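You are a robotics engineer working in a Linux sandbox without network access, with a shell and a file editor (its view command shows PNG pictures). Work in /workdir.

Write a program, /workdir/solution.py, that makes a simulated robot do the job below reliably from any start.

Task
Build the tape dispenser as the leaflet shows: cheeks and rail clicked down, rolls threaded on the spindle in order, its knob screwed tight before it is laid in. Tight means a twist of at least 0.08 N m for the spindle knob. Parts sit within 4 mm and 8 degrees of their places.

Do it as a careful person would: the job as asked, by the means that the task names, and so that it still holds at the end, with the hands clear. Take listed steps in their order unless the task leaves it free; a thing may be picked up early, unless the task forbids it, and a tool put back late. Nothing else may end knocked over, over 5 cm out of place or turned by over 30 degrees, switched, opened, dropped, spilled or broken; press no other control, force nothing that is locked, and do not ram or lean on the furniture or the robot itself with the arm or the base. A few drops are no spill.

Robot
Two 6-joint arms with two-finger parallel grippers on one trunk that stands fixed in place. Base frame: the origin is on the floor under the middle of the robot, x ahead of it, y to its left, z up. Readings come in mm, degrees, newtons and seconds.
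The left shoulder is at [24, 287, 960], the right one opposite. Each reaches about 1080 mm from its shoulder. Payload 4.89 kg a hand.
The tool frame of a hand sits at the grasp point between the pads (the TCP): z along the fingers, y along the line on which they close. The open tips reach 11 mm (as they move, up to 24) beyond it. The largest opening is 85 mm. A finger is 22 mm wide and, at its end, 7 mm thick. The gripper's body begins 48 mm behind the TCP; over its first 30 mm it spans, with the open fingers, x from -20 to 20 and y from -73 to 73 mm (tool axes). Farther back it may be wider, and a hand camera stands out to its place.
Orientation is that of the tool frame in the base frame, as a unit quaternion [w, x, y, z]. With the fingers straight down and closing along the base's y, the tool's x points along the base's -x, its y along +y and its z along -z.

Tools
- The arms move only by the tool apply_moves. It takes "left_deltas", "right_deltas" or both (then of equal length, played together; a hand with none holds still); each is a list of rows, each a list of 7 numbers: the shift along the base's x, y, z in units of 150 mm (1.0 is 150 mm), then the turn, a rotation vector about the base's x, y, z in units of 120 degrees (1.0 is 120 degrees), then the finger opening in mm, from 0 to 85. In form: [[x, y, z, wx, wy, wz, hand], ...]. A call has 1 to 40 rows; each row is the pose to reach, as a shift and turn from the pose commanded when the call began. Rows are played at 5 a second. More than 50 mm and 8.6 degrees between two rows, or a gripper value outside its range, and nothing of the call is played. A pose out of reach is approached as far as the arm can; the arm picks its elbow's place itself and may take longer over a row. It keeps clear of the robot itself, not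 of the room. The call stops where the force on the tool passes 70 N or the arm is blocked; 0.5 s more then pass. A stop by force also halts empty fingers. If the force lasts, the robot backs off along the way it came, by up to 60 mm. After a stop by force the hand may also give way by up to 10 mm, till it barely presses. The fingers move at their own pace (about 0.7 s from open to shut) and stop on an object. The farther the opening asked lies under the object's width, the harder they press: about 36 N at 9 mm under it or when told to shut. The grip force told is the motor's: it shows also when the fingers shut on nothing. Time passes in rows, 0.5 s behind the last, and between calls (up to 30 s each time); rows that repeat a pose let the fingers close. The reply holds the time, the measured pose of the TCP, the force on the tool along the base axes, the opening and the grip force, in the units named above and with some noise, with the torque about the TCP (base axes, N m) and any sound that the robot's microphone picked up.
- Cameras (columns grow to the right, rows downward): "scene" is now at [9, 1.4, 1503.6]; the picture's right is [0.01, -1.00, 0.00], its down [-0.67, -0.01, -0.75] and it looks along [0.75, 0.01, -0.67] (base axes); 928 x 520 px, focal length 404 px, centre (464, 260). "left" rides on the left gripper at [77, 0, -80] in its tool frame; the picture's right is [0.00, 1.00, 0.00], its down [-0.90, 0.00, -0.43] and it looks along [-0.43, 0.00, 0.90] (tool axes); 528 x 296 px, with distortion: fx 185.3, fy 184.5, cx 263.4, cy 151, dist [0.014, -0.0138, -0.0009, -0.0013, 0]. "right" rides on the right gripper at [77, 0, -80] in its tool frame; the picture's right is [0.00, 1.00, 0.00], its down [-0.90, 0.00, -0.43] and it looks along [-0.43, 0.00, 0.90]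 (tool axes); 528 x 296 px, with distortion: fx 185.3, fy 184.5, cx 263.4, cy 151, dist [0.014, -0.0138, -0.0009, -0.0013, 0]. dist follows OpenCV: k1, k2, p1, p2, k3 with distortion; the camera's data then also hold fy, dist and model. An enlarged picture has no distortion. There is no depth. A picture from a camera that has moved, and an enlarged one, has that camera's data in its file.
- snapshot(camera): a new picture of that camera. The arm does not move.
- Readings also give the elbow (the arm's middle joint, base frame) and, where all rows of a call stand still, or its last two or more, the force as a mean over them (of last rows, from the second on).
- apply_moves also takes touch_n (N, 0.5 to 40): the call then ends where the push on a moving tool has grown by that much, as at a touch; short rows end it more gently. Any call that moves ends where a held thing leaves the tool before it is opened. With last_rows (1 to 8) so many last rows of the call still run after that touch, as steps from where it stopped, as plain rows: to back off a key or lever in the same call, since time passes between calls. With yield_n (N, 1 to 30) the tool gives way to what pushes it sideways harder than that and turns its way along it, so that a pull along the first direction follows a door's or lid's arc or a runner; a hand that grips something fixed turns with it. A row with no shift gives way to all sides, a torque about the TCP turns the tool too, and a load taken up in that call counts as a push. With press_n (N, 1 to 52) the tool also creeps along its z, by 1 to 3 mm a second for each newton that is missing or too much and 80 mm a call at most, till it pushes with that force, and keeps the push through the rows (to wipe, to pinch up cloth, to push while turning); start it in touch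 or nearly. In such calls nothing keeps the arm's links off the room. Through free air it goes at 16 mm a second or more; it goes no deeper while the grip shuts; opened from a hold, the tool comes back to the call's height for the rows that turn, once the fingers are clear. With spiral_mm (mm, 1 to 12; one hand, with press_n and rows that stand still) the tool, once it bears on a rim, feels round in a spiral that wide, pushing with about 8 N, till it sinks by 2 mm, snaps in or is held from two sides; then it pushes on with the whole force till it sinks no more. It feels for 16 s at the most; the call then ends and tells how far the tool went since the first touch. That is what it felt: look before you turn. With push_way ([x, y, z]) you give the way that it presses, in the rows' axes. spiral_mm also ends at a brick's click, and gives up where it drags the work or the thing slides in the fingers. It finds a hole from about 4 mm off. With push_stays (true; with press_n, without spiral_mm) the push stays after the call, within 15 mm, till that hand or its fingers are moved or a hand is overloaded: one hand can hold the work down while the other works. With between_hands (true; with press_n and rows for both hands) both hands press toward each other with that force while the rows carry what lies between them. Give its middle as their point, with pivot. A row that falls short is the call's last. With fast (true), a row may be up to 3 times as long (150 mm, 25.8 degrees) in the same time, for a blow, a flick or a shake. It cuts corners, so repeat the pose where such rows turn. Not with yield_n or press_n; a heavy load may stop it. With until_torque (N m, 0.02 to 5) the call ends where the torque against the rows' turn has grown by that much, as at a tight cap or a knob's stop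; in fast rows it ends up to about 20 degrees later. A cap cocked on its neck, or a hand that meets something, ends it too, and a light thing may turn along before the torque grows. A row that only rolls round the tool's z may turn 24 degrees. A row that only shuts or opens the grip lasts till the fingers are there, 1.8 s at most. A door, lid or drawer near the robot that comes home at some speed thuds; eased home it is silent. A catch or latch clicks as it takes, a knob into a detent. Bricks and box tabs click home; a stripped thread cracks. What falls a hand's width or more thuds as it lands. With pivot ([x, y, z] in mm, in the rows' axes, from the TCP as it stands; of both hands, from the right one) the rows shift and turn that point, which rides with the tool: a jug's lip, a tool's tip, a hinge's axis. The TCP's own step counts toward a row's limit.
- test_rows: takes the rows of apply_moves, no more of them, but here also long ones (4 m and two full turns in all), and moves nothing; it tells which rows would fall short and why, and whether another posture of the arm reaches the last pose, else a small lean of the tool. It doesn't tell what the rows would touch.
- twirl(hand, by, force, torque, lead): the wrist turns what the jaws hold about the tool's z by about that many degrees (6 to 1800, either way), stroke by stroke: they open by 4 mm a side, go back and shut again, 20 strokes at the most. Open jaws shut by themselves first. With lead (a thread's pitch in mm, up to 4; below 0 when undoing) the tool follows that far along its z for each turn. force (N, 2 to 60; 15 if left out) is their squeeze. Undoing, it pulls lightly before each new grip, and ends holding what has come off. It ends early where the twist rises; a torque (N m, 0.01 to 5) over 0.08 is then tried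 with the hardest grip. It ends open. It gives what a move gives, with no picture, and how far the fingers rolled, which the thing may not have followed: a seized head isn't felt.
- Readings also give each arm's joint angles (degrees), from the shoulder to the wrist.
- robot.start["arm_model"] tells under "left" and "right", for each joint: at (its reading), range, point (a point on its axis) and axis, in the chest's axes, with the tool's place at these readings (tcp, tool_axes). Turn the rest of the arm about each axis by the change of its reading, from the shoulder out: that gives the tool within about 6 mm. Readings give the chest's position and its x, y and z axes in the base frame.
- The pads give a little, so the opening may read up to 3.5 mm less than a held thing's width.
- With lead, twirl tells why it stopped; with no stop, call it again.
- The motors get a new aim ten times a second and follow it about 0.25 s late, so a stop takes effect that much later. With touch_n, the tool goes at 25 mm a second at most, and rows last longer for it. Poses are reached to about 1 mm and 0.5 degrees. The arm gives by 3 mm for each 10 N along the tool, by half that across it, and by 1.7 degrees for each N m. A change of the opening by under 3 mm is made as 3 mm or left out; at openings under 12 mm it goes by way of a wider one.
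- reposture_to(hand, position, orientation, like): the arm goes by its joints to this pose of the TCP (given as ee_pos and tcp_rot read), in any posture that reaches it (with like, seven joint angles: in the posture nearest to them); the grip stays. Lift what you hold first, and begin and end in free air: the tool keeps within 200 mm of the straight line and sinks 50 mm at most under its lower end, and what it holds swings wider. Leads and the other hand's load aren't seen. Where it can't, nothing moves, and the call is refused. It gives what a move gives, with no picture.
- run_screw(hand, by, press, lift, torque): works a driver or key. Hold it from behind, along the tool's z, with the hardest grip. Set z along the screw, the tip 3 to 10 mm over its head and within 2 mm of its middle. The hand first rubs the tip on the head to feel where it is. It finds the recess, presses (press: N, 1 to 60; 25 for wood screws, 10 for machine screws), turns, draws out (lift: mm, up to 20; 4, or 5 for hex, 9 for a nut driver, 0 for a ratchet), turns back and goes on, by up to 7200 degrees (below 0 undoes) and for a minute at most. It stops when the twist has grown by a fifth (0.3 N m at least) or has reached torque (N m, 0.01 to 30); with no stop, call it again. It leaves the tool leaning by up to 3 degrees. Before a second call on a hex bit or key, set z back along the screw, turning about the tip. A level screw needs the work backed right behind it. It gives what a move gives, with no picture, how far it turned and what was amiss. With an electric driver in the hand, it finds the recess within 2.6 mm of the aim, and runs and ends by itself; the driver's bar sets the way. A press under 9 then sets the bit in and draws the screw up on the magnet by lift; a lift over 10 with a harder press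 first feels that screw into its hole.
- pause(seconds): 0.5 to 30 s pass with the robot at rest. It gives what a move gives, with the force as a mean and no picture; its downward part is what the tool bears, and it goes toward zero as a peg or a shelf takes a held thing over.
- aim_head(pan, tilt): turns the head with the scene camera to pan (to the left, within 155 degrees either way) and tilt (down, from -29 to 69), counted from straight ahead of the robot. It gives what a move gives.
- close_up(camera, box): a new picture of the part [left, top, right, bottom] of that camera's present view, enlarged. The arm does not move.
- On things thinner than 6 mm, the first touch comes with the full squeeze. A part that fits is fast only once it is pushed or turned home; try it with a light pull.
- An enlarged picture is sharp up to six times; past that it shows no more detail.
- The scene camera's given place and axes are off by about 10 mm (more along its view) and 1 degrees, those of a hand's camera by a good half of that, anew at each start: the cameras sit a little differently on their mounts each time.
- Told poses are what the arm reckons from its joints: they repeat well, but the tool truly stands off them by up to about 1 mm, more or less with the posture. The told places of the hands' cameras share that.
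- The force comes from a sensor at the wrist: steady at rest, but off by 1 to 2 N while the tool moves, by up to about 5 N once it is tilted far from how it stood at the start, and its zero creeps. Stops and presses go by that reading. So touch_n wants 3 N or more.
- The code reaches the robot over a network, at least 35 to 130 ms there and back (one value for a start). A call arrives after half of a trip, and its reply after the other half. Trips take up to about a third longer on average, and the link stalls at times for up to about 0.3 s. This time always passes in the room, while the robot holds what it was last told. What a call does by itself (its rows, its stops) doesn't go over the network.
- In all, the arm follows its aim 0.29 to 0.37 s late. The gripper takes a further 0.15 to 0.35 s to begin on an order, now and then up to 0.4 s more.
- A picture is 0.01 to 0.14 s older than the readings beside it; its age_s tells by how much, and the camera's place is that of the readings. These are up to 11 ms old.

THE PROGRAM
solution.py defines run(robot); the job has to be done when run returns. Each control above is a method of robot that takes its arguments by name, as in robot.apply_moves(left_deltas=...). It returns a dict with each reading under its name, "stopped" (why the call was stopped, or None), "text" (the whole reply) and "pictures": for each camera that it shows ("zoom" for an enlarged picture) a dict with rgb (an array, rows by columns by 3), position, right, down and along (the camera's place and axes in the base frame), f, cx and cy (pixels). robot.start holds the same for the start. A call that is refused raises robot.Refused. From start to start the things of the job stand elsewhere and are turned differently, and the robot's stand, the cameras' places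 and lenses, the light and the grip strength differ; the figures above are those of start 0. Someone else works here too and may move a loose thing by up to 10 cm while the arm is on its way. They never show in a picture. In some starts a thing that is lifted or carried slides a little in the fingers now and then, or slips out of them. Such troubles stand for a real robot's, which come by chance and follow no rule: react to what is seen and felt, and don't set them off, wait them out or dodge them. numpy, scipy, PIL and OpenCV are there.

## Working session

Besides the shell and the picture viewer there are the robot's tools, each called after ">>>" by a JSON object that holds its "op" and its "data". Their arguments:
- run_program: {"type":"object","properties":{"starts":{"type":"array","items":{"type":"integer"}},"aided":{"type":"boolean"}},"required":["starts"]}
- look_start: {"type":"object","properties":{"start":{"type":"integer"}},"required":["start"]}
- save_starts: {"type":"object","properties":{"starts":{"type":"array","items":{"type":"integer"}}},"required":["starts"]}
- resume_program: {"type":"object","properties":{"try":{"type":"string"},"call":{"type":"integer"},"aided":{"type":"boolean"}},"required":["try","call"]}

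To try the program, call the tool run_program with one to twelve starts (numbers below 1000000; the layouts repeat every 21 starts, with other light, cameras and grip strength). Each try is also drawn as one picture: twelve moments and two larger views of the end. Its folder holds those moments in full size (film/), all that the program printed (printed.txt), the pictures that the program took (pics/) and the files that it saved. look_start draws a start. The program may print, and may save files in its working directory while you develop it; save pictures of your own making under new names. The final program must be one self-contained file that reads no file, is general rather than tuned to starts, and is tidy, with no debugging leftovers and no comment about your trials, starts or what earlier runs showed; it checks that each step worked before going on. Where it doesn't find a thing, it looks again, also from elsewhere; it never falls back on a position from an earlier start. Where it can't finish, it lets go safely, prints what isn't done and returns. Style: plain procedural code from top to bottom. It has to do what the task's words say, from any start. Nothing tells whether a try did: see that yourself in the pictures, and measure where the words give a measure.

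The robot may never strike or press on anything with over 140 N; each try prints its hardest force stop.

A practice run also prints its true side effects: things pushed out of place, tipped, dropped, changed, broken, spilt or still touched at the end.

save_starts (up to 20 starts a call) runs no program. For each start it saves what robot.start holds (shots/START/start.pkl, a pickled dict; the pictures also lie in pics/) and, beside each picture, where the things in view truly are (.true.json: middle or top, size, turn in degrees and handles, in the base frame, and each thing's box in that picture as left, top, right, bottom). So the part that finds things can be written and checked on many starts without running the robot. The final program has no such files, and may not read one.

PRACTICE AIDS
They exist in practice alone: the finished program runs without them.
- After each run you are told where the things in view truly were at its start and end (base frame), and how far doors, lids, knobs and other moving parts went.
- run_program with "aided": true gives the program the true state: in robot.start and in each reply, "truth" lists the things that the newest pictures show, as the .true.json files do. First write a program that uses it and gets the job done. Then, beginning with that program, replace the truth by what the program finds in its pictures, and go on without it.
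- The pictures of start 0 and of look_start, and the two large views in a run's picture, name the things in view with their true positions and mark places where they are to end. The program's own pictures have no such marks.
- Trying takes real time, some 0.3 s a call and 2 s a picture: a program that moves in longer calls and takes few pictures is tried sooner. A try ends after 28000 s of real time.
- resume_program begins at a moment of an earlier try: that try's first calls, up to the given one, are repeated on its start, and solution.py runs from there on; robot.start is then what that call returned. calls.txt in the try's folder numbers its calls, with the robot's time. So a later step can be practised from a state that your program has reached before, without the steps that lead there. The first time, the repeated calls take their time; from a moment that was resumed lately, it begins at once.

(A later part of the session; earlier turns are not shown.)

```bash
cd /workdir && cat src/10_head.py src/20_shapes.py src/40_motion.py
```

```text
"""Builds the tape dispenser: cheeks, rail, rolls, knob, then the spindle is laid in.

Lengths are in mm and angles in degrees. A pose is a 4 x 4 matrix in the robot's base frame.
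`job` holds all that is known: the last readings, where things lie and what the hands hold.
"""
from functools import lru_cache
from itertools import product
from types import SimpleNamespace

import cv2
import numpy as np
from scipy import ndimage
from scipy.optimize import least_squares
from scipy.spatial.distance import cdist
from scipy.spatial.transform import Rotation

HANDS = ("left", "right")
OTHER = {"left": "right", "right": "left"}
X, Y, Z = np.eye(3)


class Setback(Exception):
    """A step did not work out; the text says why."""


def supposing(job, **changes):
    """The job as it would be with some items of its tables changed; None takes a thing off the table."""
    trial = SimpleNamespace(**{key: {**value, **changes[key]} if key in changes else value
                               for key, value in vars(job).items()})
    trial.things = {name: pose for name, pose in trial.things.items() if pose is not None}
    return trial


def without(job, names):
    return supposing(job, things=dict.fromkeys(names))


def waver(job, count=None):
    """Added to the worth of choices after a setback, so that the same thing isn't tried over and over."""
    return job.chance.uniform(0, 0.3 * min(job.setbacks, 2), count)


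# ---------------------------------------------------------------- poses

def unit(vectors):
    vectors = np.asarray(vectors, float)
    return vectors / np.maximum(np.linalg.norm(vectors, axis=-1, keepdims=True), 1e-9)


def shift(x=0.0, y=0.0, z=0.0):
    pose = np.eye(4)
    pose[:3, 3] = x, y, z
    return pose


def turn(axis, degrees=1.0):
    pose = np.eye(4)
    pose[:3, :3] = cv2.Rodrigues(np.radians(degrees) * np.asarray(axis, float))[0]
    return pose


def nudge(six):
    """The pose for three shifts and a rotation vector."""
    return shift(*six[:3]) @ turn(six[3:])


def backed(tools, distance):
    return tools @ shift(z=-distance)


def raised(poses, height):
    return shift(z=height) @ poses


def inverse(pose):
    return np.linalg.inv(pose)


def place(pose, points):
    """Points carried by a pose, or by each of many poses."""
    turned = np.asarray(points, float) @ np.swapaxes(pose[..., :3, :3], -1, -2)
    return turned + (pose[..., None, :3, 3] if pose.ndim > 2 else pose[:3, 3])


def step_between(start, end):
    """Shift and rotation vector, along the base axes, that lead from one pose to another."""
    rotation = Rotation.from_matrix(end[..., :3, :3] @ np.swapaxes(start[..., :3, :3], -1, -2))
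    return end[..., :3, 3] - start[..., :3, 3], rotation.as_rotvec(degrees=True)


def apart(start, end):
    """Distance and angle between two poses."""
    return [np.linalg.norm(step, axis=-1) for step in step_between(start, end)]


def straight(start, end, spacing=5.0):
    """Poses on the straight way from one pose to another."""
    move, spin = step_between(start, end)
    count = int(max(np.linalg.norm(move), 3 * np.linalg.norm(spin)) / spacing) + 2
    shares = np.linspace(0, 1, count)[:, None]
    poses = np.tile(start, (count, 1, 1))
    poses[:, :3, :3] = Rotation.from_rotvec(shares * spin, degrees=True).as_matrix() @ start[:3, :3]
    poses[:, :3, 3] += shares * move
    return poses


# ---------------------------------------------------------------- shapes

def prism(outline, low, high, frame=np.eye(4), plain=False):
    """An outline in x and y, drawn out along z. A plain solid lacks the thing's own colour."""
    outline = np.array(outline, float)
    return SimpleNamespace(outline=outline, round=False, frame=frame, plain=plain,
                           low=np.append(outline.min(0), low), high=np.append(outline.max(0), high))


def block(xs, ys, zs, frame=np.eye(4), plain=False):
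    return prism([(xs[0], ys[0]), (xs[1], ys[0]), (xs[1], ys[1]), (xs[0], ys[1])], *zs, frame, plain)


def lathe(outline, frame=np.eye(4), plain=False):
    """An outline of (radius, height) points, turned round z."""
    outline = np.array(outline, float)
    radius, top = outline.max(0)
    return SimpleNamespace(outline=outline, round=True, frame=frame, plain=plain,
                           low=np.array([-radius, -radius, outline[:, 1].min()]),
                           high=np.array([radius, radius, top]))


def carried(solid, pose, plain=False):
    return SimpleNamespace(**dict(vars(solid), frame=pose @ solid.frame, plain=solid.plain or plain))


ROLLS = ["roll pink", "roll orange", "roll yellow", "roll green", "roll teal", "roll purple"]
CHEEKS = ["cheek one", "cheek two"]
LEAFLETS = ["leaflet one", "leaflet two"]
PARTS = ["base", "spindle", *CHEEKS, "rail", "knob", *ROLLS]
TABLE_HEIGHT = 740.0
BASE_TOP = 20.5
PEG_HEIGHT = 10.5
PEGS = [(-59.25, -6), (-59.25, 26), (59.25, -6), (59.25, 26), (-30, -33), (30, -33)]
SEATS = {"cheek": [shift(x, 10, BASE_TOP) @ turn(Z, 90) for x in (-59.25, 59.25)],
         "rail": [shift(0, -33, BASE_TOP)]}
ROLL_HEIGHT = 15.0
FLANGE_TOP = 33.0
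BARREL_TOP = 125.5
STUD_TOP = 138.0
CRADLE = shift(-79.25, 10, BASE_TOP + 36) @ turn(Y, 90)
LEAN = turn(Y, 28) @ turn(Z, -90) @ turn(X, 90)
CHEEK_SIDE = [(27, 0), (27, 30), (17, 52), (9.5, 52), (6.5, 47.3), (6.5, 30)]
SPINDLE_FOOT = [(0, 0), (18, 0), (18, 11), (5.8, 11), (5.8, 29), (19, 29), (19, FLANGE_TOP)]
KNOB_OUTLINE = [(0, 0), (19, 0), (19, 4), (5.8, 4), (5.8, 22), (18.2, 22), (18.2, 32), (0, 33)]
SHAPES = {
    "table": [block((-300, 300), (-600, 600), (-30, 0))],
    "wall": [block((300, 400), (-1500, 1500), (-100, 1500))],
    "leaflet": [block((-210, 210), (0, 297), (-2, 0), LEAN), block((0, 190), (-210, 210), (0, 2))],
    "base": [block((-95, 95), (-45, 45), (4, BASE_TOP)), block((-92, 92), (-42, 42), (0, 4), plain=True)]
    + [lathe([(0, 0), (2.9, 0), (2.9, PEG_HEIGHT), (0, PEG_HEIGHT)], shift(*peg, BASE_TOP), True) for peg in PEGS],
    "cheek": [prism(CHEEK_SIDE + [(-x, z) for x, z in CHEEK_SIDE[::-1]], -7, 7, turn(X, 90))],
    "rail": [block((-45, 45), (-7, 7), (0, 24))],
    "roll": [lathe([(inner, 0), (outer, 0), (outer, ROLL_HEIGHT), (inner, ROLL_HEIGHT)], plain=inner < 15)
             for inner, outer in ((14.8, 16.2), (16.2, 22))],
    "spindle": [lathe(SPINDLE_FOOT + [(14.1, FLANGE_TOP), (14.1, 122.3), (12, BARREL_TOP), (0, BARREL_TOP)]),
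                lathe([(0, BARREL_TOP), (2.8, BARREL_TOP), (2.8, STUD_TOP - 1), (0, STUD_TOP)], plain=True)],
    "knob": [lathe(KNOB_OUTLINE)],
}
FURNITURE = {"table": np.eye(4), "wall": np.eye(4), LEAFLETS[0]: shift(72, 250), LEAFLETS[1]: shift(72, -300)}
SHAPES["desk"] = SHAPES["table"] + [carried(solid, FURNITURE[name]) for name in LEAFLETS for solid in SHAPES["leaflet"]]
STANDING, LYING, ON_END, UPENDED = np.eye(4), turn(X, 90), turn(Y, 90), turn(X, 180)
# the ways in which a thing can rest, each with the turn about the upright after which it looks the same
RESTS = {"base": [(STANDING, 360)],
         "cheek": [(LYING, 360), (STANDING, 180), (UPENDED, 180), (ON_END, 360)],
         "rail": [(LYING, 180), (STANDING, 180), (ON_END, 180)],
         "roll": [(STANDING, 1), (LYING, 180)],
         "spindle": [(STANDING, 1), (LYING, 360)],
         "knob": [(STANDING, 1), (LYING, 360), (UPENDED, 1)]}


def kind_of(name):
    """Things are named by their kind and, if there are several, a second word: "roll pink"."""
    return name.split()[0]


def plainest(kind, pose):
    """Of the poses that give a part the same outline, the one nearest to how it is handed out."""
    twins = [pose, pose @ turn(Z, 180)] + ([pose @ shift(z=ROLL_HEIGHT) @ UPENDED] if kind == "roll" else [])
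    return max(twins, key=lambda twin: twin[2, :3] @ RESTS[kind][0][0][2, :3])


def outline_distance(outline, points, on_axis):
    """Signed distance from flat points to a closed outline; a side on the turning axis is no surface."""
    start, side = outline, np.roll(outline, -1, 0) - outline
    dx, dy = points[:, :1] - start[:, 0], points[:, 1:] - start[:, 1]
    share = np.clip((dx * side[:, 0] + dy * side[:, 1]) / (side ** 2).sum(1), 0, 1)
    distance = np.hypot(dx - share * side[:, 0], dy - share * side[:, 1])
    if on_axis:
        distance = distance[:, (start[:, 0] > 0) | (side[:, 0] != 0)]
    crossed = ((dy >= 0) != (dy >= side[:, 1])) & ((dx * side[:, 1] - dy * side[:, 0]) * side[:, 1] < 0)
    return np.where(crossed.sum(1) % 2, -1, 1) * distance.min(1)


def distance_to(kind, pose, points, exact_within=30.0):
    """Signed distance from points to a thing; farther off, its solids' boxes stand in for it."""
    nearest = np.full(len(points), np.inf)
    for solid in SHAPES[kind]:
        local = place(inverse(pose @ solid.frame), points)
        beyond = np.maximum(solid.low - local, local - solid.high)
        distance = np.sqrt((np.maximum(beyond, 0) ** 2).sum(1))
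        close = distance < exact_within
        if solid.round:
            flat = np.column_stack([np.hypot(*local[close, :2].T), local[close, 2]])
            distance[close] = outline_distance(solid.outline, flat, True)
        else:
            across, along = outline_distance(solid.outline, local[close, :2], False), beyond[close, 2]
            distance[close] = (np.hypot(np.maximum(across, 0), np.maximum(along, 0))
                               + np.minimum(np.maximum(across, along), 0))
        nearest = np.minimum(nearest, distance)
    return nearest


def along_line(start, end, spacing):
    count = max(1, round(np.linalg.norm(np.subtract(end, start)) / spacing))
    return np.array(start) + np.outer((np.arange(count) + 0.5) / count, np.subtract(end, start))


def ring(radius, height, spacing):
    angles = np.linspace(0, 2 * np.pi, max(6, round(2 * np.pi * radius / spacing)), endpoint=False)
    return np.column_stack([radius * np.cos(angles), radius * np.sin(angles), np.full(len(angles), height)])


@lru_cache(None)
def skin(kind, spacing):
    """Points all over a thing's surface, and which of them have the thing's own colour."""
    points, coloured = [], []
    for solid in SHAPES[kind]:
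        sides = zip(solid.outline, np.roll(solid.outline, -1, 0))
        rim = np.vstack([solid.outline] + [along_line(start, end, spacing) for start, end in sides])
        if solid.round:
            local = np.vstack([ring(radius, height, spacing) for radius, height in rim if radius > 0])
        else:
            xs, ys, zs = [np.linspace(low, high, int((high - low) / spacing) + 2)
                          for low, high in zip(solid.low, solid.high)]
            face = np.array(list(product(xs, ys)))
            face = face[outline_distance(solid.outline, face, False) < 0]
            local = np.array([(*p, z) for z in zs for p in rim] + [(*p, z) for z in zs[[0, -1]] for p in face])
        points.append(place(solid.frame, local))
        coloured.append(np.full(len(local), not solid.plain))
    return np.vstack(points), np.concatenate(coloured)


@lru_cache(None)
def bounds_of(kind):
    """The lowest and the highest corner of the box round a thing."""
    corners = np.vstack([place(solid.frame, list(product(*zip(solid.low, solid.high)))) for solid in SHAPES[kind]])
    return np.array([corners.min(0), corners.max(0)])


def middle_of(kind):
    return bounds_of(kind).mean(0)


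def size_of(kind):
    return np.ptp(bounds_of(kind), axis=0).max()


def lowest_of(kind, pose):
    return place(pose, skin(kind, 5.0)[0])[:, 2].min()
# ---------------------------------------------------------------- moving

def note(job, reply):
    """Keeps a reply's readings, and counts the clicks that are heard."""
    job.reply = reply
    job.clicks += any(sound in str(reply.get("heard")) for sound in ("snap", "click"))
    for hand in HANDS:
        w, x, y, z = reply[hand + "_tcp_rot"]
        job.tool[hand] = shift(*reply[hand + "_ee_pos"])
        job.tool[hand][:3, :3] = Rotation.from_quat([x, y, z, w]).as_matrix()
        job.opening[hand] = float(np.clip(reply[hand + "_finger_gap"], 0, 85))
    return reply


def send(job, hand, tools, **options):
    """Plays tool poses as the rows of one call."""
    moves, spins = step_between(job.tool[hand], np.reshape(tools, (-1, 4, 4)))
    rows = np.column_stack([moves / 150, spins / 120, np.full(len(moves), job.asked[hand])])
    return note(job, job.robot.apply_moves(**{hand + "_deltas": rows.tolist()}, **options))


def paced(path, pace):
    """Poses along a path, at most `pace` mm from each other, closer together at both ends."""
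    distances, angles = apart(path[:-1], path[1:])
    spent = np.append(0, np.cumsum(np.maximum(distances / pace, angles / min(7.5, pace / 3)) + 1e-6))
    slow = min(2.0, spent[-1] / 2)
    times = np.linspace(0, spent[-1] + 2 * slow, int(spent[-1] + 2 * slow) + 2)[1:]
    eased = np.interp(times, [0, slow, 2 * slow, times[-1] - 2 * slow + 1e-9, times[-1] - slow, times[-1]],
                      [0, slow / 4, slow, spent[-1] - slow, spent[-1] - slow / 4, spent[-1]])
    poses = []
    for position in np.interp(eased, spent, np.arange(len(path))):
        index = min(int(position), len(path) - 2)
        move, spin = step_between(path[index], path[index + 1])
        pose = turn(spin, position - index) @ path[index]
        pose[:3, 3] = path[index, :3, 3] + (position - index) * move
        poses.append(pose)
    return np.array(poses)


def follow(job, hand, path, pace=40.0, **options):
    """Moves along a path and checks that the tool got there. If the arm was held up, it keeps farther off next time."""
    poses = paced(path, pace)
    for batch in np.array_split(poses, len(poses) // 39 + 1):
        stopped = send(job, hand, [*batch, batch[-1]], **options)["stopped"]
        if stopped:
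            job.girth += 8 * ("blocked" in stopped)
            raise Setback(f"the {hand} arm was stopped: {stopped}")
    distance, angle = apart(job.tool[hand], path[-1])
    if distance > 6 or angle > 4:
        job.girth += 8
        raise Setback(f"the {hand} arm fell short by {distance:.0f} mm and {angle:.0f} degrees")


def glide(job, hand, goal, pace=15.0):
    follow(job, hand, straight(job.tool[hand], goal), pace)


def set_fingers(job, hand, opening):
    job.asked[hand] = float(np.clip(opening, 0, 85))
    return send(job, hand, [job.tool[hand]] * 2)


def arc(hand, start, end, height):
    """A way that turns the wrist as its joints would, while the tool rises to a height and goes straight across."""
    first, last = joints_for(hand, np.array([start, end]))
    length = np.linalg.norm(end[:3, 3] - start[:3, 3])
    shares = np.linspace(0, 1, int(max(length / 14, np.abs(last - first).max() / 3)) + 2)[:, None]
    across = arm_at(hand, first + shares * (last - first))[0]
    if height is not None:
        across[:, :3, 3] = start[:3, 3] + shares * (end[:3, 3] - start[:3, 3])
        across[:, 2, 3] = np.maximum(across[:, 2, 3], height)
    return np.concatenate([straight(start, across[0], 10), across[1:-1], straight(across[-1], end, 10)])


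def passable(job, hand, path, margin, rise=0.15):
    """Whether a path keeps a margin from everything; near its ends it may keep as little as they do."""
    joints = joints_for(hand, path)
    if joint_room(joints).min() < -3 or np.abs(np.diff(joints, axis=0)).max() > 20:
        return False
    clear = clearance(job, hand, path, job.opening[hand], job.load[hand])
    gone = np.append(0, np.cumsum(apart(path[:-1], path[1:])[0]))
    wanted = np.minimum(clear[0] + rise * gone, clear[-1] + rise * (gone[-1] - gone)) - 1.5
    return bool(np.all(clear >= np.minimum(wanted, margin)))


def find_way(job, hand, goal):
    """A free path for the tool. A load is carried as low as it can be."""
    start, heights = job.tool[hand], [TABLE_HEIGHT + rise for rise in (0, 60, 90, 120, 160, 200, 250, 320)]
    ways = heights + [None] if job.load[hand] else [None] + heights
    direct = [arc(hand, start, goal, height) for height in ways]
    for path in direct:
        if passable(job, hand, path, 14):
            return path
    chance = np.random.default_rng(0)
    halfway = joints_for(hand, np.array([start, goal])).mean(0)
    stops = arm_at(hand, halfway + chance.normal(0, [14, 14, 18, 30, 25, 50], (400, 6)))[0]
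    stops = stops[(stops[:, 2, 2] < UPWARD) & (clearance(job, hand, stops, job.opening[hand], job.load[hand]) > 25)]
    detours = apart(start, stops)[0] + apart(goal, stops)[0]
    for stop in stops[np.argsort(detours)][:80:2]:
        for height in (None, TABLE_HEIGHT + 120):
            path = np.concatenate([arc(hand, start, stop, height), arc(hand, stop, goal, height)])
            if passable(job, hand, path, 10):
                return path
    for path in direct:
        if passable(job, hand, path, 6, 0.03):
            return path
    raise Setback(f"no free way for the {hand} arm")


def travel(job, hand, goal):
    follow(job, hand, find_way(job, hand, goal), 30.0 if job.load[hand] else 45.0)


def park(job, hand):
    """Takes an arm out of the head camera's way, swung outward where there is room for that."""
    goal, wide = arm_at(hand, [PARKED, PARKED + [-28, 8, -6, 2, 0, -28]])[0]
    if clearance(job, hand, wide, 85)[0] > 95:
        goal = wide
    if apart(job.tool[hand], goal)[0] > 10:
        travel(job, hand, goal)
```

```bash
cd /workdir && cat src/70_grasp.py src/75_arrange.py
```

```text
# ---------------------------------------------------------------- choosing grasps

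FINGER_PLAY = 18.0
STAND_OFF = 75.0
GIVE = 0.45
SPINS = np.array([turn(Z, yaw) for yaw in range(0, 360, 15)])
ROUND = SPINS[:12, :3, 0]
# lines on which the fingers can close: a point between the pads, the line's direction, the width there
PINCHES = {
    "cheek": [((0, 0, 15), X, 54), ((13, 0, 26), Z, 52), ((-13, 0, 26), Z, 52), ((0, 0, 27), Y, 14)],
    "rail": [((x, 0, 12), way, width) for x in (-33, 0, 33) for way, width in ((Z, 24), (Y, 14))],
    "end of cheek": [((0, 0, z), X, 54) for z in (2, 28)] + [((x, 0, 26), Z, 52) for x in (-24, -19, 19, 24)],
    "end of rail": [((x, 0, 12), way, width) for x in (-41, 41) for way, width in ((Z, 24), (Y, 14))],
    "roll": [((0, 0, ROLL_HEIGHT / 2), way, 44) for way in ROUND],
    "knob": [((0, 0, 27), way, 36) for way in ROUND],
    "spindle": [((0, 0, z), way, 28) for way in ROUND for z in (70, 105, 115)],
    "rolls": [((0, 0, FLANGE_TOP + 3 * ROLL_HEIGHT), way, 44) for way in ROUND],
}


def pinch(point, approach, closing, width, tilt, depth, across=0.0):
    """A grasp that comes along `approach`, tilted about the closing line, with a point `depth` behind the tips."""
    frame = shift(*point)
    frame[:3, :3] = np.column_stack([np.cross(closing, approach), closing, approach])
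    return SimpleNamespace(hold=frame @ turn(Y, tilt) @ shift(-across, 0, depth - tip_reach(width)),
                           width=width, opening=min(width + FINGER_PLAY, 85), tilt=tilt)


def fingertips_on(point, tool):
    """A tool pose, turned as the given one, in which the lowest edge of the shut fingertips bears on a point."""
    edge = np.clip(-8 * tool[2, :2], -1, 1) * [9, 5]
    return shift(*point - tool[:3, 3]) @ tool @ shift(*-edge, -tip_reach(0))


def grasps_from_above(kind, pose, pinches, tilts):
    """Grasps, in a thing's frame, that keep the fingertips just off the level on which it rests.
    They close level, unless the thing lies askew."""
    down, floor, grasps = -pose[2, :3], lowest_of(kind, pose), []
    for (point, way, width), sign, tilt in product(pinches, (1, -1), tilts):
        slant = abs(way @ down)
        if slant < (0.13 if np.abs(down).max() > 0.99 or SHAPES[kind][0].round else 0.7):
            rise = place(pose, point)[2] - floor - slant * (width / 2 + 12)
            across = -tilt / 7.5 if rise < 18 else 0.0
            spare = rise - 1.5 - (11 - abs(across)) * abs(np.sin(np.radians(tilt)))
            depth = np.clip(spare / max(np.cos(np.radians(tilt)), 0.1), 3, 10)
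            grasps.append(pinch(point, unit(down - (down @ way) * way), sign * way, width, tilt, depth, across))
    return grasps


def ease(job, hand, tools, opening, lift, near):
    """How well an arm can come to each tool pose and go from it, along the fingers and straight up: below zero
    not at all, then up to 1 with more room and less stretch. The things named in `near` need only be missed."""
    ways = np.stack([tools, backed(tools, 25), backed(tools, 50), raised(tools, lift / 2), raised(tools, lift)], 1)
    rating = np.minimum(joint_room(joints_for(hand, ways)).reshape(len(ways), -1).min(1) / 20, 1)
    for skip, least, plenty in ((near, 4, 16), ((), 0.5, 1.5)):
        good = rating > 0
        if good.any():
            clear = clearance(job, hand, ways[good], opening, None, skip, True)
            rating[good] = np.minimum(rating[good], (clear.reshape(good.sum(), -1).min(1) - least) / (plenty - least))
    return rating


def rate_grasps(job, hand, pose, grasps, lift, near):
    ratings = np.full(len(grasps), -1.0)
    for opening in {grasp.opening for grasp in grasps}:
        which = [index for index, grasp in enumerate(grasps) if grasp.opening == opening]
        ratings[which] = ease(job, hand, pose @ np.array([grasps[index].hold for index in which]), opening, lift, near)
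    return ratings


def plan_carry(job, name, grasps, goals, lift, host, hands=HANDS):
    """Ways to carry a thing to one of some goal poses with one grasp, the best first.
    Of grasps that differ only by a turn of the thing, just the handiest one is tried."""
    plans, pose, middle = [], job.things[name], middle_of(kind_of(name))
    gone = supposing(job, things={name: None})
    for hand in hands:
        picking, tried = rate_grasps(job, hand, pose, grasps, 30, (name, "table", "base")), set()
        for index in np.argsort(-picking)[:np.sum(picking > 0)]:
            grasp = grasps[index]
            sort = (grasp.tilt, grasp.width, round(grasp.hold[2, 3]), round(np.linalg.norm(grasp.hold[:3, 3] - middle)))
            if sort not in tried:
                tried.add(sort)
                placing = ease(gone, hand, goals @ grasp.hold, grasp.width + FINGER_PLAY, lift, (host, "table"))
                joints = joints_for(hand, goals @ grasp.hold) - joints_for(hand, pose @ grasp.hold)
                worth = np.minimum(placing, picking[index]) - np.nan_to_num(np.abs(joints).sum(1)) / 2500
                worth += waver(job) - abs(grasp.tilt) / 600
                plans += [SimpleNamespace(hand=hand, grasp=grasp, goal=goal, worth=value)
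                          for goal, value in zip(goals[placing > 0], worth[placing > 0])]
    return sorted(plans, key=lambda plan: -plan.worth)


def best(plans):
    return max(plans, key=lambda plan: plan.worth, default=None)


# ---------------------------------------------------------------- taking things and letting them go

def open_to(job, hand, opening):
    if abs(job.asked[hand] - min(opening, 85)) > 1:
        set_fingers(job, hand, opening)


def stand_off(job, hand, tool):
    """The farthest pose behind a grasp that the arm can take, from where its camera sees the thing."""
    poses = np.array([backed(tool, distance) for distance in np.arange(STAND_OFF, 49, -12.5)])
    free = clearance(job, hand, poses, job.opening[hand]) > 4
    return poses[free.argmax() if free.any() else -1]


def move_in(job, hand, tool):
    """Brings open fingers to a grasp along their own direction, and stops at a touch."""
    entry = backed(tool, min(45, apart(job.tool[hand], tool)[0]))
    follow(job, hand, np.concatenate([straight(job.tool[hand], entry), straight(entry, tool)]), 8, touch_n=7)


def reach_for(job, hand, name, grasp):
    """Puts the open fingers round a thing, looking at it on the way and again when they are there."""
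    open_to(job, hand, grasp.opening)
    travel(job, hand, stand_off(job, hand, job.things[name] @ grasp.hold))
    look_again(job, hand, name)
    move_in(job, hand, job.things[name] @ grasp.hold)
    if look_again(job, hand, name) > 2:
        move_in(job, hand, job.things[name] @ grasp.hold)


def shut_on(job, hand, name, grasp):
    """Shuts the fingers on a thing that they straddle. A single roll is a card tube and is held lightly."""
    set_fingers(job, hand, grasp.width - (4 if name in ROLLS else 14))
    gap = job.opening[hand]
    if abs(gap - grasp.width) > 5 or is_empty(job, hand):
        open_to(job, hand, max(gap + 10, grasp.opening))
        raise Setback(f"the fingers closed to {gap:.0f} mm at the {name}")


def is_empty(job, hand):
    return job.opening[hand] < job.asked[hand] + 1.3


def grip(job, hand, name, grasp, pose):
    """Makes a thing between the fingers the hand's load; the pads centre it."""
    seen = inverse(job.tool[hand]) @ pose
    shut_on(job, hand, name, grasp)
    job.load[hand] = SimpleNamespace(name=name, grip=shift(y=inverse(grasp.hold)[1, 3] - seen[1, 3]) @ seen,
                                     width=grasp.width)
    job.things.pop(name, None)


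def take(job, hand, name, grasp):
    reach_for(job, hand, name, grasp)
    grip(job, hand, name, grasp, job.things[name])
    glide(job, hand, raised(job.tool[hand], 25), 10)


def held_pose(job, hand):
    return job.tool[hand] @ job.load[hand].grip


def tool_for(job, hand, pose):
    """The tool pose that brings a hand's load to a pose."""
    return pose @ inverse(job.load[hand].grip)


def check_load(job, hand):
    if is_empty(job, hand):
        raise Setback(f"the {job.load[hand].name} slipped out of the {hand} hand")


def slide_of(job, hand, views, reach, swing=0, along=0):
    """One guess at how a held thing has slid between the pads and swung about the closing line, with its worth.
    What the pictures hardly show, such as a move along the line of sight, is taken to be small."""
    load, tool, pose = job.load[hand], job.tool[hand], held_pose(job, hand)
    freedom, middle = np.zeros((6, 4)), shift(*middle_of(kind_of(load.name)))
    freedom[:3, :3], freedom[3:, 3] = tool[:3, :3], tool[:3, 1]
    pads = shift(z=tip_reach(load.width) - 6)
    start = tool @ pads @ turn(Y, swing) @ inverse(pads) @ load.grip @ shift(z=along)
    found = fit(job, views, load.name, fit(job, views, load.name, start, reach, freedom).pose, 2, freedom)
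    seen = freedom.T @ np.concatenate(step_between(pose @ middle, found.pose @ middle))
    if not found.sightings or np.linalg.norm(seen[:3]) > 23 + abs(along):
        return 0.0, pose
    rates = np.vstack([edges.rates * (edges.trust / edges.scale)[:, None] for edges in found.sightings])
    shown = 30 * len(found.sightings) * rates.T @ rates / len(rates)
    x, _, z = np.radians((inverse(pads) @ load.grip @ middle)[:3, 3])
    unusual = np.array([[1, 0, 0, -z], [0, 1, 0, 0], [0, 0, 1, x], [0, 0, 0, 1]]) / 2
    slide = np.zeros(4)
    for _ in range(4):
        slide = np.linalg.solve(shown + unusual.T @ unusual * 4 / (4 + np.sum((unusual @ slide) ** 2)), shown @ seen)
    doubt = min(np.linalg.norm(unusual @ slide) / 80, 0.09) + (seen - slide) @ shown @ (seen - slide) / 100
    centre = shift(*(pose @ middle)[:3, 3])
    return found.support - doubt, centre @ nudge(freedom @ slide) @ inverse(centre) @ pose


def look_at_load(job, hand, cameras):
    """Finds how a held thing sits in the hand. The spindle may have slid by a roll or two, which only the colours
    show; after a setback anything may have swung far round between the pads."""
    check_load(job, hand)
    load = job.load[hand]
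    views = [picture_of(job, camera, kind_of(load.name), held_pose(job, hand), 10) for camera in cameras]
    guesses = [max([slide_of(job, hand, views, reach) for reach in (3, 6, 10, 15)], key=lambda guess: guess[0])]
    if guesses[0][0] < 0.47 and job.setbacks:
        guesses += [slide_of(job, hand, views, 7, swing) for swing in (-50, -35, -20, 20, 35, 50)]
    if load.name == "spindle" and colour_merit(job, views[0], load.name, guesses[0][1]) < 0.35:
        guesses += [slide_of(job, hand, views, 6, 0, along) for along in (-35, -30, -25, -20, -15, -10, 10, 15, 20)]
    _, pose = max(guesses, key=lambda guess: guess[0] + colour_merit(job, views[0], load.name, guess[1]) / 3)
    keep(job, load.name, views[0], held_pose(job, hand), pose, views[1:])
    trace("in hand", load.name, *cameras, round(_, 2), round(job.opening[hand], 1),
          np.round(np.ravel(step_between(load.grip @ shift(*middle_of(kind_of(load.name))), inverse(job.tool[hand]) @ pose @ shift(*middle_of(kind_of(load.name))))), 1)[[0, 1, 2, 4]])
    load.grip = inverse(job.tool[hand]) @ pose


def let_go(job, hand):
    """Opens the fingers and draws them back."""
    job.load[hand] = None
    open_to(job, hand, job.opening[hand] + FINGER_PLAY)
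    glide(job, hand, backed(job.tool[hand], 50), 12)


def feel_to(job, hand, tool, touch):
    """Moves the tool straight to a pose till the force on it grows by `touch`. Tells whether it did."""
    poses = paced(straight(job.tool[hand], tool), 4.5)
    for batch in np.array_split(poses, len(poses) // 39 + 1):
        stopped = send(job, hand, [*batch, batch[-1]], touch_n=touch)["stopped"]
        if stopped and "as much as was asked" not in stopped:
            raise Setback(f"the {hand} arm was stopped: {stopped}")
        if stopped:
            return True
    return False


def height_over(job, hand, goal):
    """How far the middle of a hand's load is above its place in a goal pose."""
    middle = middle_of(kind_of(job.load[hand].name))
    return place(held_pose(job, hand), middle)[2] - place(goal, middle)[2]


def lower(job, hand, goal):
    """Lowers the load straight to a pose till it touches, and returns how high above the pose it does."""
    touched = feel_to(job, hand, raised(tool_for(job, hand, goal), -7), 4)
    check_load(job, hand)
    trace("touch", touched, round(height_over(job, hand, goal), 1))
    return height_over(job, hand, goal) if touched else -np.inf


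def upward_force(job, hand):
    return note(job, job.robot.pause(seconds=0.5))[hand + "_contact_force"][2]


def press(job, hand, force, **options):
    """Pushes straight down till the wrist reads a force."""
    send(job, hand, [job.tool[hand]] * 10, press_n=float(force), push_way=[0, 0, -1], **options)
    say(job, hand, job.tool[hand], f"press {force:.0f}")


def bear(job, hand, force):
    """Raises or lowers the springy arm, which is in touch, so that the wrist reads about this force."""
    for _ in range(2):
        send(job, hand, [raised(job.tool[hand], GIVE * (upward_force(job, hand) - force))] * 3)


# ---------------------------------------------------------------- handing over

def grippers_apart(first, second):
    """The gap between two open grippers at their grasps of one thing, the second also on its way there."""
    own, other = [gripper_balls(round(grasp.opening)) for grasp in (first, second)]
    coming = np.array([backed(second.hold, distance) for distance in (0, 20, 45)])
    gaps = cdist(place(first.hold, own[:, :3]), place(coming, other[:, :3]).reshape(-1, 3))
    return (gaps - own[:, 3:] - np.tile(other[:, 3], 3)).min()


def meeting_place(job, name, giver, first, second):
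    """A pose of a thing, low over the table, at which both hands can hold it; None if there is none."""
    taker, kind = OTHER[giver], kind_of(name)
    across = unit(first.hold[:3, 2] - second.hold[:3, 2]) * (1 if giver == "right" else -1)
    up = -unit(first.hold[:3, 2] + second.hold[:3, 2])
    level = np.eye(4)
    level[:3, :3] = np.cross(across, up), across, up
    turns = np.array([turn(Z, yaw) @ turn(Y, pitch) @ turn(X, roll) @ level @ shift(*-middle_of(kind))
                      for yaw, pitch, roll in product(range(-60, 61, 20), (0, -25), (0, -20, 20))])
    turns = turns[np.maximum((turns @ first.hold)[:, 2, 2], (turns @ second.hold)[:, 2, 2]) < UPWARD]
    spots = np.vstack([grid((-220, 0), (-520, 520), 55, height) for height in (60, 95, 140, 190)])
    spots = place(job.things["table"], spots)
    spots = spots[(np.abs(spots[:, 1]) < 260) & (room_at(job, spots) > 55)]
    poses = np.tile(turns, (len(spots), 1, 1))
    poses[:, :3, 3] += np.repeat(spots, len(turns), 0)
    room = np.min([joint_room(joints_for(hand, backed(poses @ grasp.hold, distance)))
                   for hand, grasp in ((giver, first), (taker, second)) for distance in (0, STAND_OFF)], 0)
    below = np.minimum(room_at(job, spots * [1, 1, 0] + TABLE_HEIGHT * Z, ("table",)),
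                       inset_of(place(inverse(job.things["table"]), spots)) - 75)
    worth = np.minimum(room, 20) + np.repeat(np.minimum(below, 60) / 5 - (spots[:, 2] - TABLE_HEIGHT) / 8, len(turns))
    order = np.argsort(-np.where(room > 3, worth, -np.inf))[:np.sum(room > 3)]
    for batch in np.array_split(order[:1800], 30):
        for hand, grasp in ((giver, first), (taker, second)):
            for distance in (0, STAND_OFF):
                tools = backed(poses[batch] @ grasp.hold, distance)
                batch = batch[clearance(job, hand, tools, grasp.opening, None, (name,), True) > 20]
        for pose in poses[batch[:8]]:
            waiting = supposing(job, tool={giver: pose @ first.hold}, opening={giver: first.width})
            tools = np.array([backed(pose @ second.hold, distance) for distance in (0, STAND_OFF)])
            if clearance(waiting, taker, tools, second.opening, None, (name,)).min() > 3:
                return pose
    return None


def hand_over(job, giver, grasp, meeting):
    taker, name = OTHER[giver], job.load[giver].name
    open_to(job, taker, grasp.opening)
    travel(job, giver, tool_for(job, giver, meeting))
    travel(job, taker, stand_off(job, taker, meeting @ grasp.hold))
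    look_at_load(job, giver, [giver, taker])
    move_in(job, taker, held_pose(job, giver) @ grasp.hold)
    grip(job, taker, name, grasp, held_pose(job, giver))
    let_go(job, giver)
    park(job, giver)
# ---------------------------------------------------------------- making room

def grasps_of(job, name, pose):
    """Grasps by which a loose part can be carried. Rolls lift the spindle along only once the knob is on."""
    kind = kind_of(name)
    if name == "spindle" and "knob" not in job.loose:
        return grasps_from_above(kind, pose, PINCHES["rolls"], range(-90, 91, 15))
    pinches = PINCHES[kind]
    if name == "spindle":
        stack = FLANGE_TOP + ROLL_HEIGHT * sum(roll not in job.loose for roll in ROLLS)
        pinches = [(point, way, width) for point, way, width in pinches if point[2] > stack + 18]
    grasps = grasps_from_above(kind, pose, pinches, range(-60, 61, 15))
    if job.cramped:
        narrow = grasps_from_above(kind, pose, pinches + PINCHES.get("end of " + kind, []), range(-42, 43, 7))
        grasps += [SimpleNamespace(**dict(vars(grasp), opening=grasp.width + 7)) for grasp in narrow]
    return grasps


def free_spots(job, name, near):
    """A few spots on the table, in easy reach of both hands, with room round them for a thing and the fingers."""
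    local = grid((-230, 50), (-480, 480), 20)
    spots = place(job.things["table"], local)
    room = room_at(job, spots + 12 * Z, ("table", name)) - size_of(kind_of(name)) / 2
    stretch = np.linalg.norm(spots[:, None, :2] - SHOULDER[:2] * [[1, 1], [1, -1]], axis=2)
    worth = np.minimum(room, 70) / 70 + np.minimum(inset_of(local), 140) / 200
    worth -= np.maximum(stretch.max(1) - 760, 0) / 300 + np.maximum(480 - stretch.min(1), 0) / 200
    worth -= np.linalg.norm(spots[:, :2] - near[:2], axis=1) / 2500
    worth, chosen = np.where(room > 8, worth, -np.inf), []
    while len(chosen) < 6 and worth.max() > -np.inf:
        chosen.append(spots[worth.argmax()])
        worth[np.linalg.norm(spots - chosen[-1], axis=1) < 65] = -np.inf
    return chosen


def ways_to_rest(job, name):
    """The handy ways to set a part down, the handiest first. Rolls would fall off a lying spindle without its knob."""
    kind = kind_of(name)
    count = 1 if name == "spindle" and "knob" in job.loose and ROLLS[0] not in job.loose else 2
    return [settled(kind, way) for way, _ in RESTS[kind][:count]]


def poses_at(spots, way):
    return np.array([shift(*spot) @ spin @ way for spot in spots for spin in SPINS[::2]]).reshape(-1, 4, 4)


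def put(job, hand, goal):
    """Sets the load down on the table."""
    name = job.load[hand].name
    travel(job, hand, tool_for(job, hand, raised(goal, 35)))
    look_at_load(job, hand, [hand])
    glide(job, hand, tool_for(job, hand, raised(goal, 30)))
    if lower(job, hand, goal) == -np.inf:
        raise Setback(f"the {name} found nothing to stand on")
    job.things[name] = plainest(kind_of(name), goal)
    let_go(job, hand)
    park(job, hand)


def set_down(job, hand):
    """Gets rid of a load at the nearest free spot; if need be, just as it hangs under upright fingers."""
    load, here = job.load[hand], held_pose(job, hand)
    spots = free_spots(job, load.name, here[:3, 3])
    ways = ways_to_rest(job, load.name)
    if load.name != "spindle":
        ways += [settled(kind_of(load.name), turn(X, 180) @ way) for way in ways]
    for rise, way in [*product((0, 8), ways), (8, settled(kind_of(load.name), DOWN @ load.grip))]:
        goals = poses_at(spots, way)
        rating = ease(job, hand, raised(goals, rise) @ inverse(load.grip), load.width + FINGER_PLAY, 35, ("table",))
        if rating.max(initial=0) > 0:
            distance, angle = apart(here, goals)
            worth = rating - distance / 800 - angle / 300 + waver(job, len(goals))
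            return put(job, hand, goals[np.where(rating > 0, worth, -np.inf).argmax()])
    raise Setback(f"there is no place for the {load.name}")


def plan_moving(job, name, helps):
    """A way to take a part to a free spot. Returns one that `helps` the job on, if there is one."""
    pose, plans = job.things[name], []
    spots = free_spots(job, name, pose[:3, 3])
    for way in ways_to_rest(job, name):
        grasps = grasps_of(job, name, pose)
        if way[2, :3] @ pose[2, :3] < 0.99:
            grasps += grasps_of(job, name, way)
        tried = []
        for plan in plan_carry(job, name, grasps, poses_at(spots, way), 35, "table") if spots and grasps else []:
            marks = place(plan.goal, [(0, 0, 0), (0, 0, 60), (0 if SHAPES[kind_of(name)][0].round else 60, 0, 0)])
            if len(tried) < 6 and all(np.abs(marks - other).max() > 45 for other in tried):
                tried.append(marks)
                if helps(supposing(job, things={name: plan.goal})):
                    return plan
                if np.abs(place(plan.goal, [0, 0, 60]) - place(pose, [0, 0, 60])).max() > 40:
                    plans.append(plan)
    return plans[0] if plans else None


def plan_drawing_out(job, name):
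    """How the fingertips, laid on top of a cheek or the rail, can draw it to a more open place; None if not.
    As a last resort they also draw a roll a short way, with a tip on each side of its rim."""
    pose, kind, gone = job.things[name], kind_of(name), without(job, [name])
    points = place(pose, skin(kind, 9.0)[0])
    if not (kind in SEATS or kind == "roll" and job.cramped) or points[:, 2].max() > TABLE_HEIGHT + 26:
        return None
    top, plans = np.append(centre_of(job, name)[:2], points[:, 2].max()), []
    opening, short, lengths = (24, 8, [35]) if kind == "roll" else (0, 0, [60, 100])
    tips = np.array([fingertips_on(top - short * np.sign(-tilt) * spin[:3, 0], spin @ turn(Y, tilt) @ DOWN)
                     for spin, tilt in product(SPINS, (-58, -45, -25, 0, 25, 45, 58))])
    starts = {hand: ease(job, hand, raised(tips, 3), opening, 30, (name, "table")) for hand in HANDS}
    for move in np.vstack([ring(length, 0, length / 3.5) for length in lengths]):
        rooms = [room_at(gone, points + share * move, ("table",)).min() for share in np.linspace(0, 1, 8)]
        before, after = inset_of(place(inverse(job.things["table"]), [top, top + move]))
        if min(rooms) > min(rooms[0], 6) - 1 and after > min(before, 70):
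            for hand in HANDS:
                ends = ease(gone, hand, shift(*move + 3 * Z) @ tips, opening, 30, ("table",))
                ratings = np.minimum(starts[hand], ends)
                worth = ratings.max() + (min(rooms[-1], 60) - np.linalg.norm((top + move)[:2]) / 3) / 60 + waver(job)
                if ratings.max() > 0:
                    plans.append(SimpleNamespace(hand=hand, tips=tips[ratings.argmax()], move=shift(*move),
                                                 opening=opening, worth=worth))
    return best(plans)


def draw_out(job, name, plan):
    hand, hold = plan.hand, inverse(job.things[name]) @ plan.tips
    trace("move: draw out", name, hand, np.round(plan.move[:2, 3]), np.round(plan.tips[:3, 2], 2))
    open_to(job, hand, plan.opening)
    travel(job, hand, stand_off(job, hand, plan.tips))
    look_again(job, hand, name)
    tips = job.things[name] @ hold
    move_in(job, hand, raised(tips, 8))
    push = max(upward_force(job, hand) + 6, 1)
    if not feel_to(job, hand, raised(tips, -5), 4):
        raise Setback(f"the fingertips missed the {name}")
    press(job, hand, push)
    follow(job, hand, straight(job.tool[hand], plan.move @ job.tool[hand]), 5, press_n=push, push_way=[0, 0, -1])
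    say(job, hand, job.tool[hand], "drawn")
    job.things[name] = plan.move @ job.things[name]
    glide(job, hand, raised(job.tool[hand], 30))
    open_to(job, hand, 60)
    check_on(job, name)
    park(job, hand)


def move_aside(job, name, helps, waiting=()):
    """Carries a part to a free spot, or draws it out if the fingers can't get round it."""
    plan = arrange(job, [name], lambda job: plan_moving(job, name, helps) or plan_drawing_out(job, name),
                   (*waiting, name))
    if hasattr(plan, "tips"):
        return draw_out(job, name, plan)
    trace("move aside", name, plan.hand, plan.grasp.tilt, np.round(plan.goal[:3, 3]), np.round(plan.goal[2, :3]))
    take(job, plan.hand, name, plan.grasp)
    put(job, plan.hand, plan.goal)


def arrange(job, names, planner, waiting=()):
    """Returns a planner's plan for a part and its host. While there is none, a part that is in the way is moved
    off, or else the part itself is brought to a handier place. Parts that are `waiting` for this stay put."""
    moves = 0
    for _ in range(6):
        missing = [name for name in names if name not in job.things]
        if missing:
            raise Setback(f"the {missing[0]} is nowhere to be seen")
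        plan = planner(job)
        if plan:
            return plan
        gaps = {other: min(distance_to(kind_of(name), job.things[name], centre_of(job, other)[None])[0]
                           for name in names)
                for other in job.loose if other in job.things and other not in (*names, *waiting, "base")}
        others = [other for other in sorted(gaps, key=gaps.get) if gaps[other] < 260]
        if others and planner(without(job, others)):
            last = next(index for index in range(len(others)) if planner(without(job, others[:index + 1])))
            move_aside(job, others[last], lambda job: planner(without(job, others[:last])), (*waiting, *names))
        elif names[0] not in waiting and moves < 2:
            move_aside(job, names[0], lambda job: planner(without(job, others)), waiting)
            moves += 1
        elif not job.cramped:
            job.cramped = True
        else:
            break
    for name in names:
        check_on(job, name)
    raise Setback(f"there is no way to handle the {names[0]}")
```

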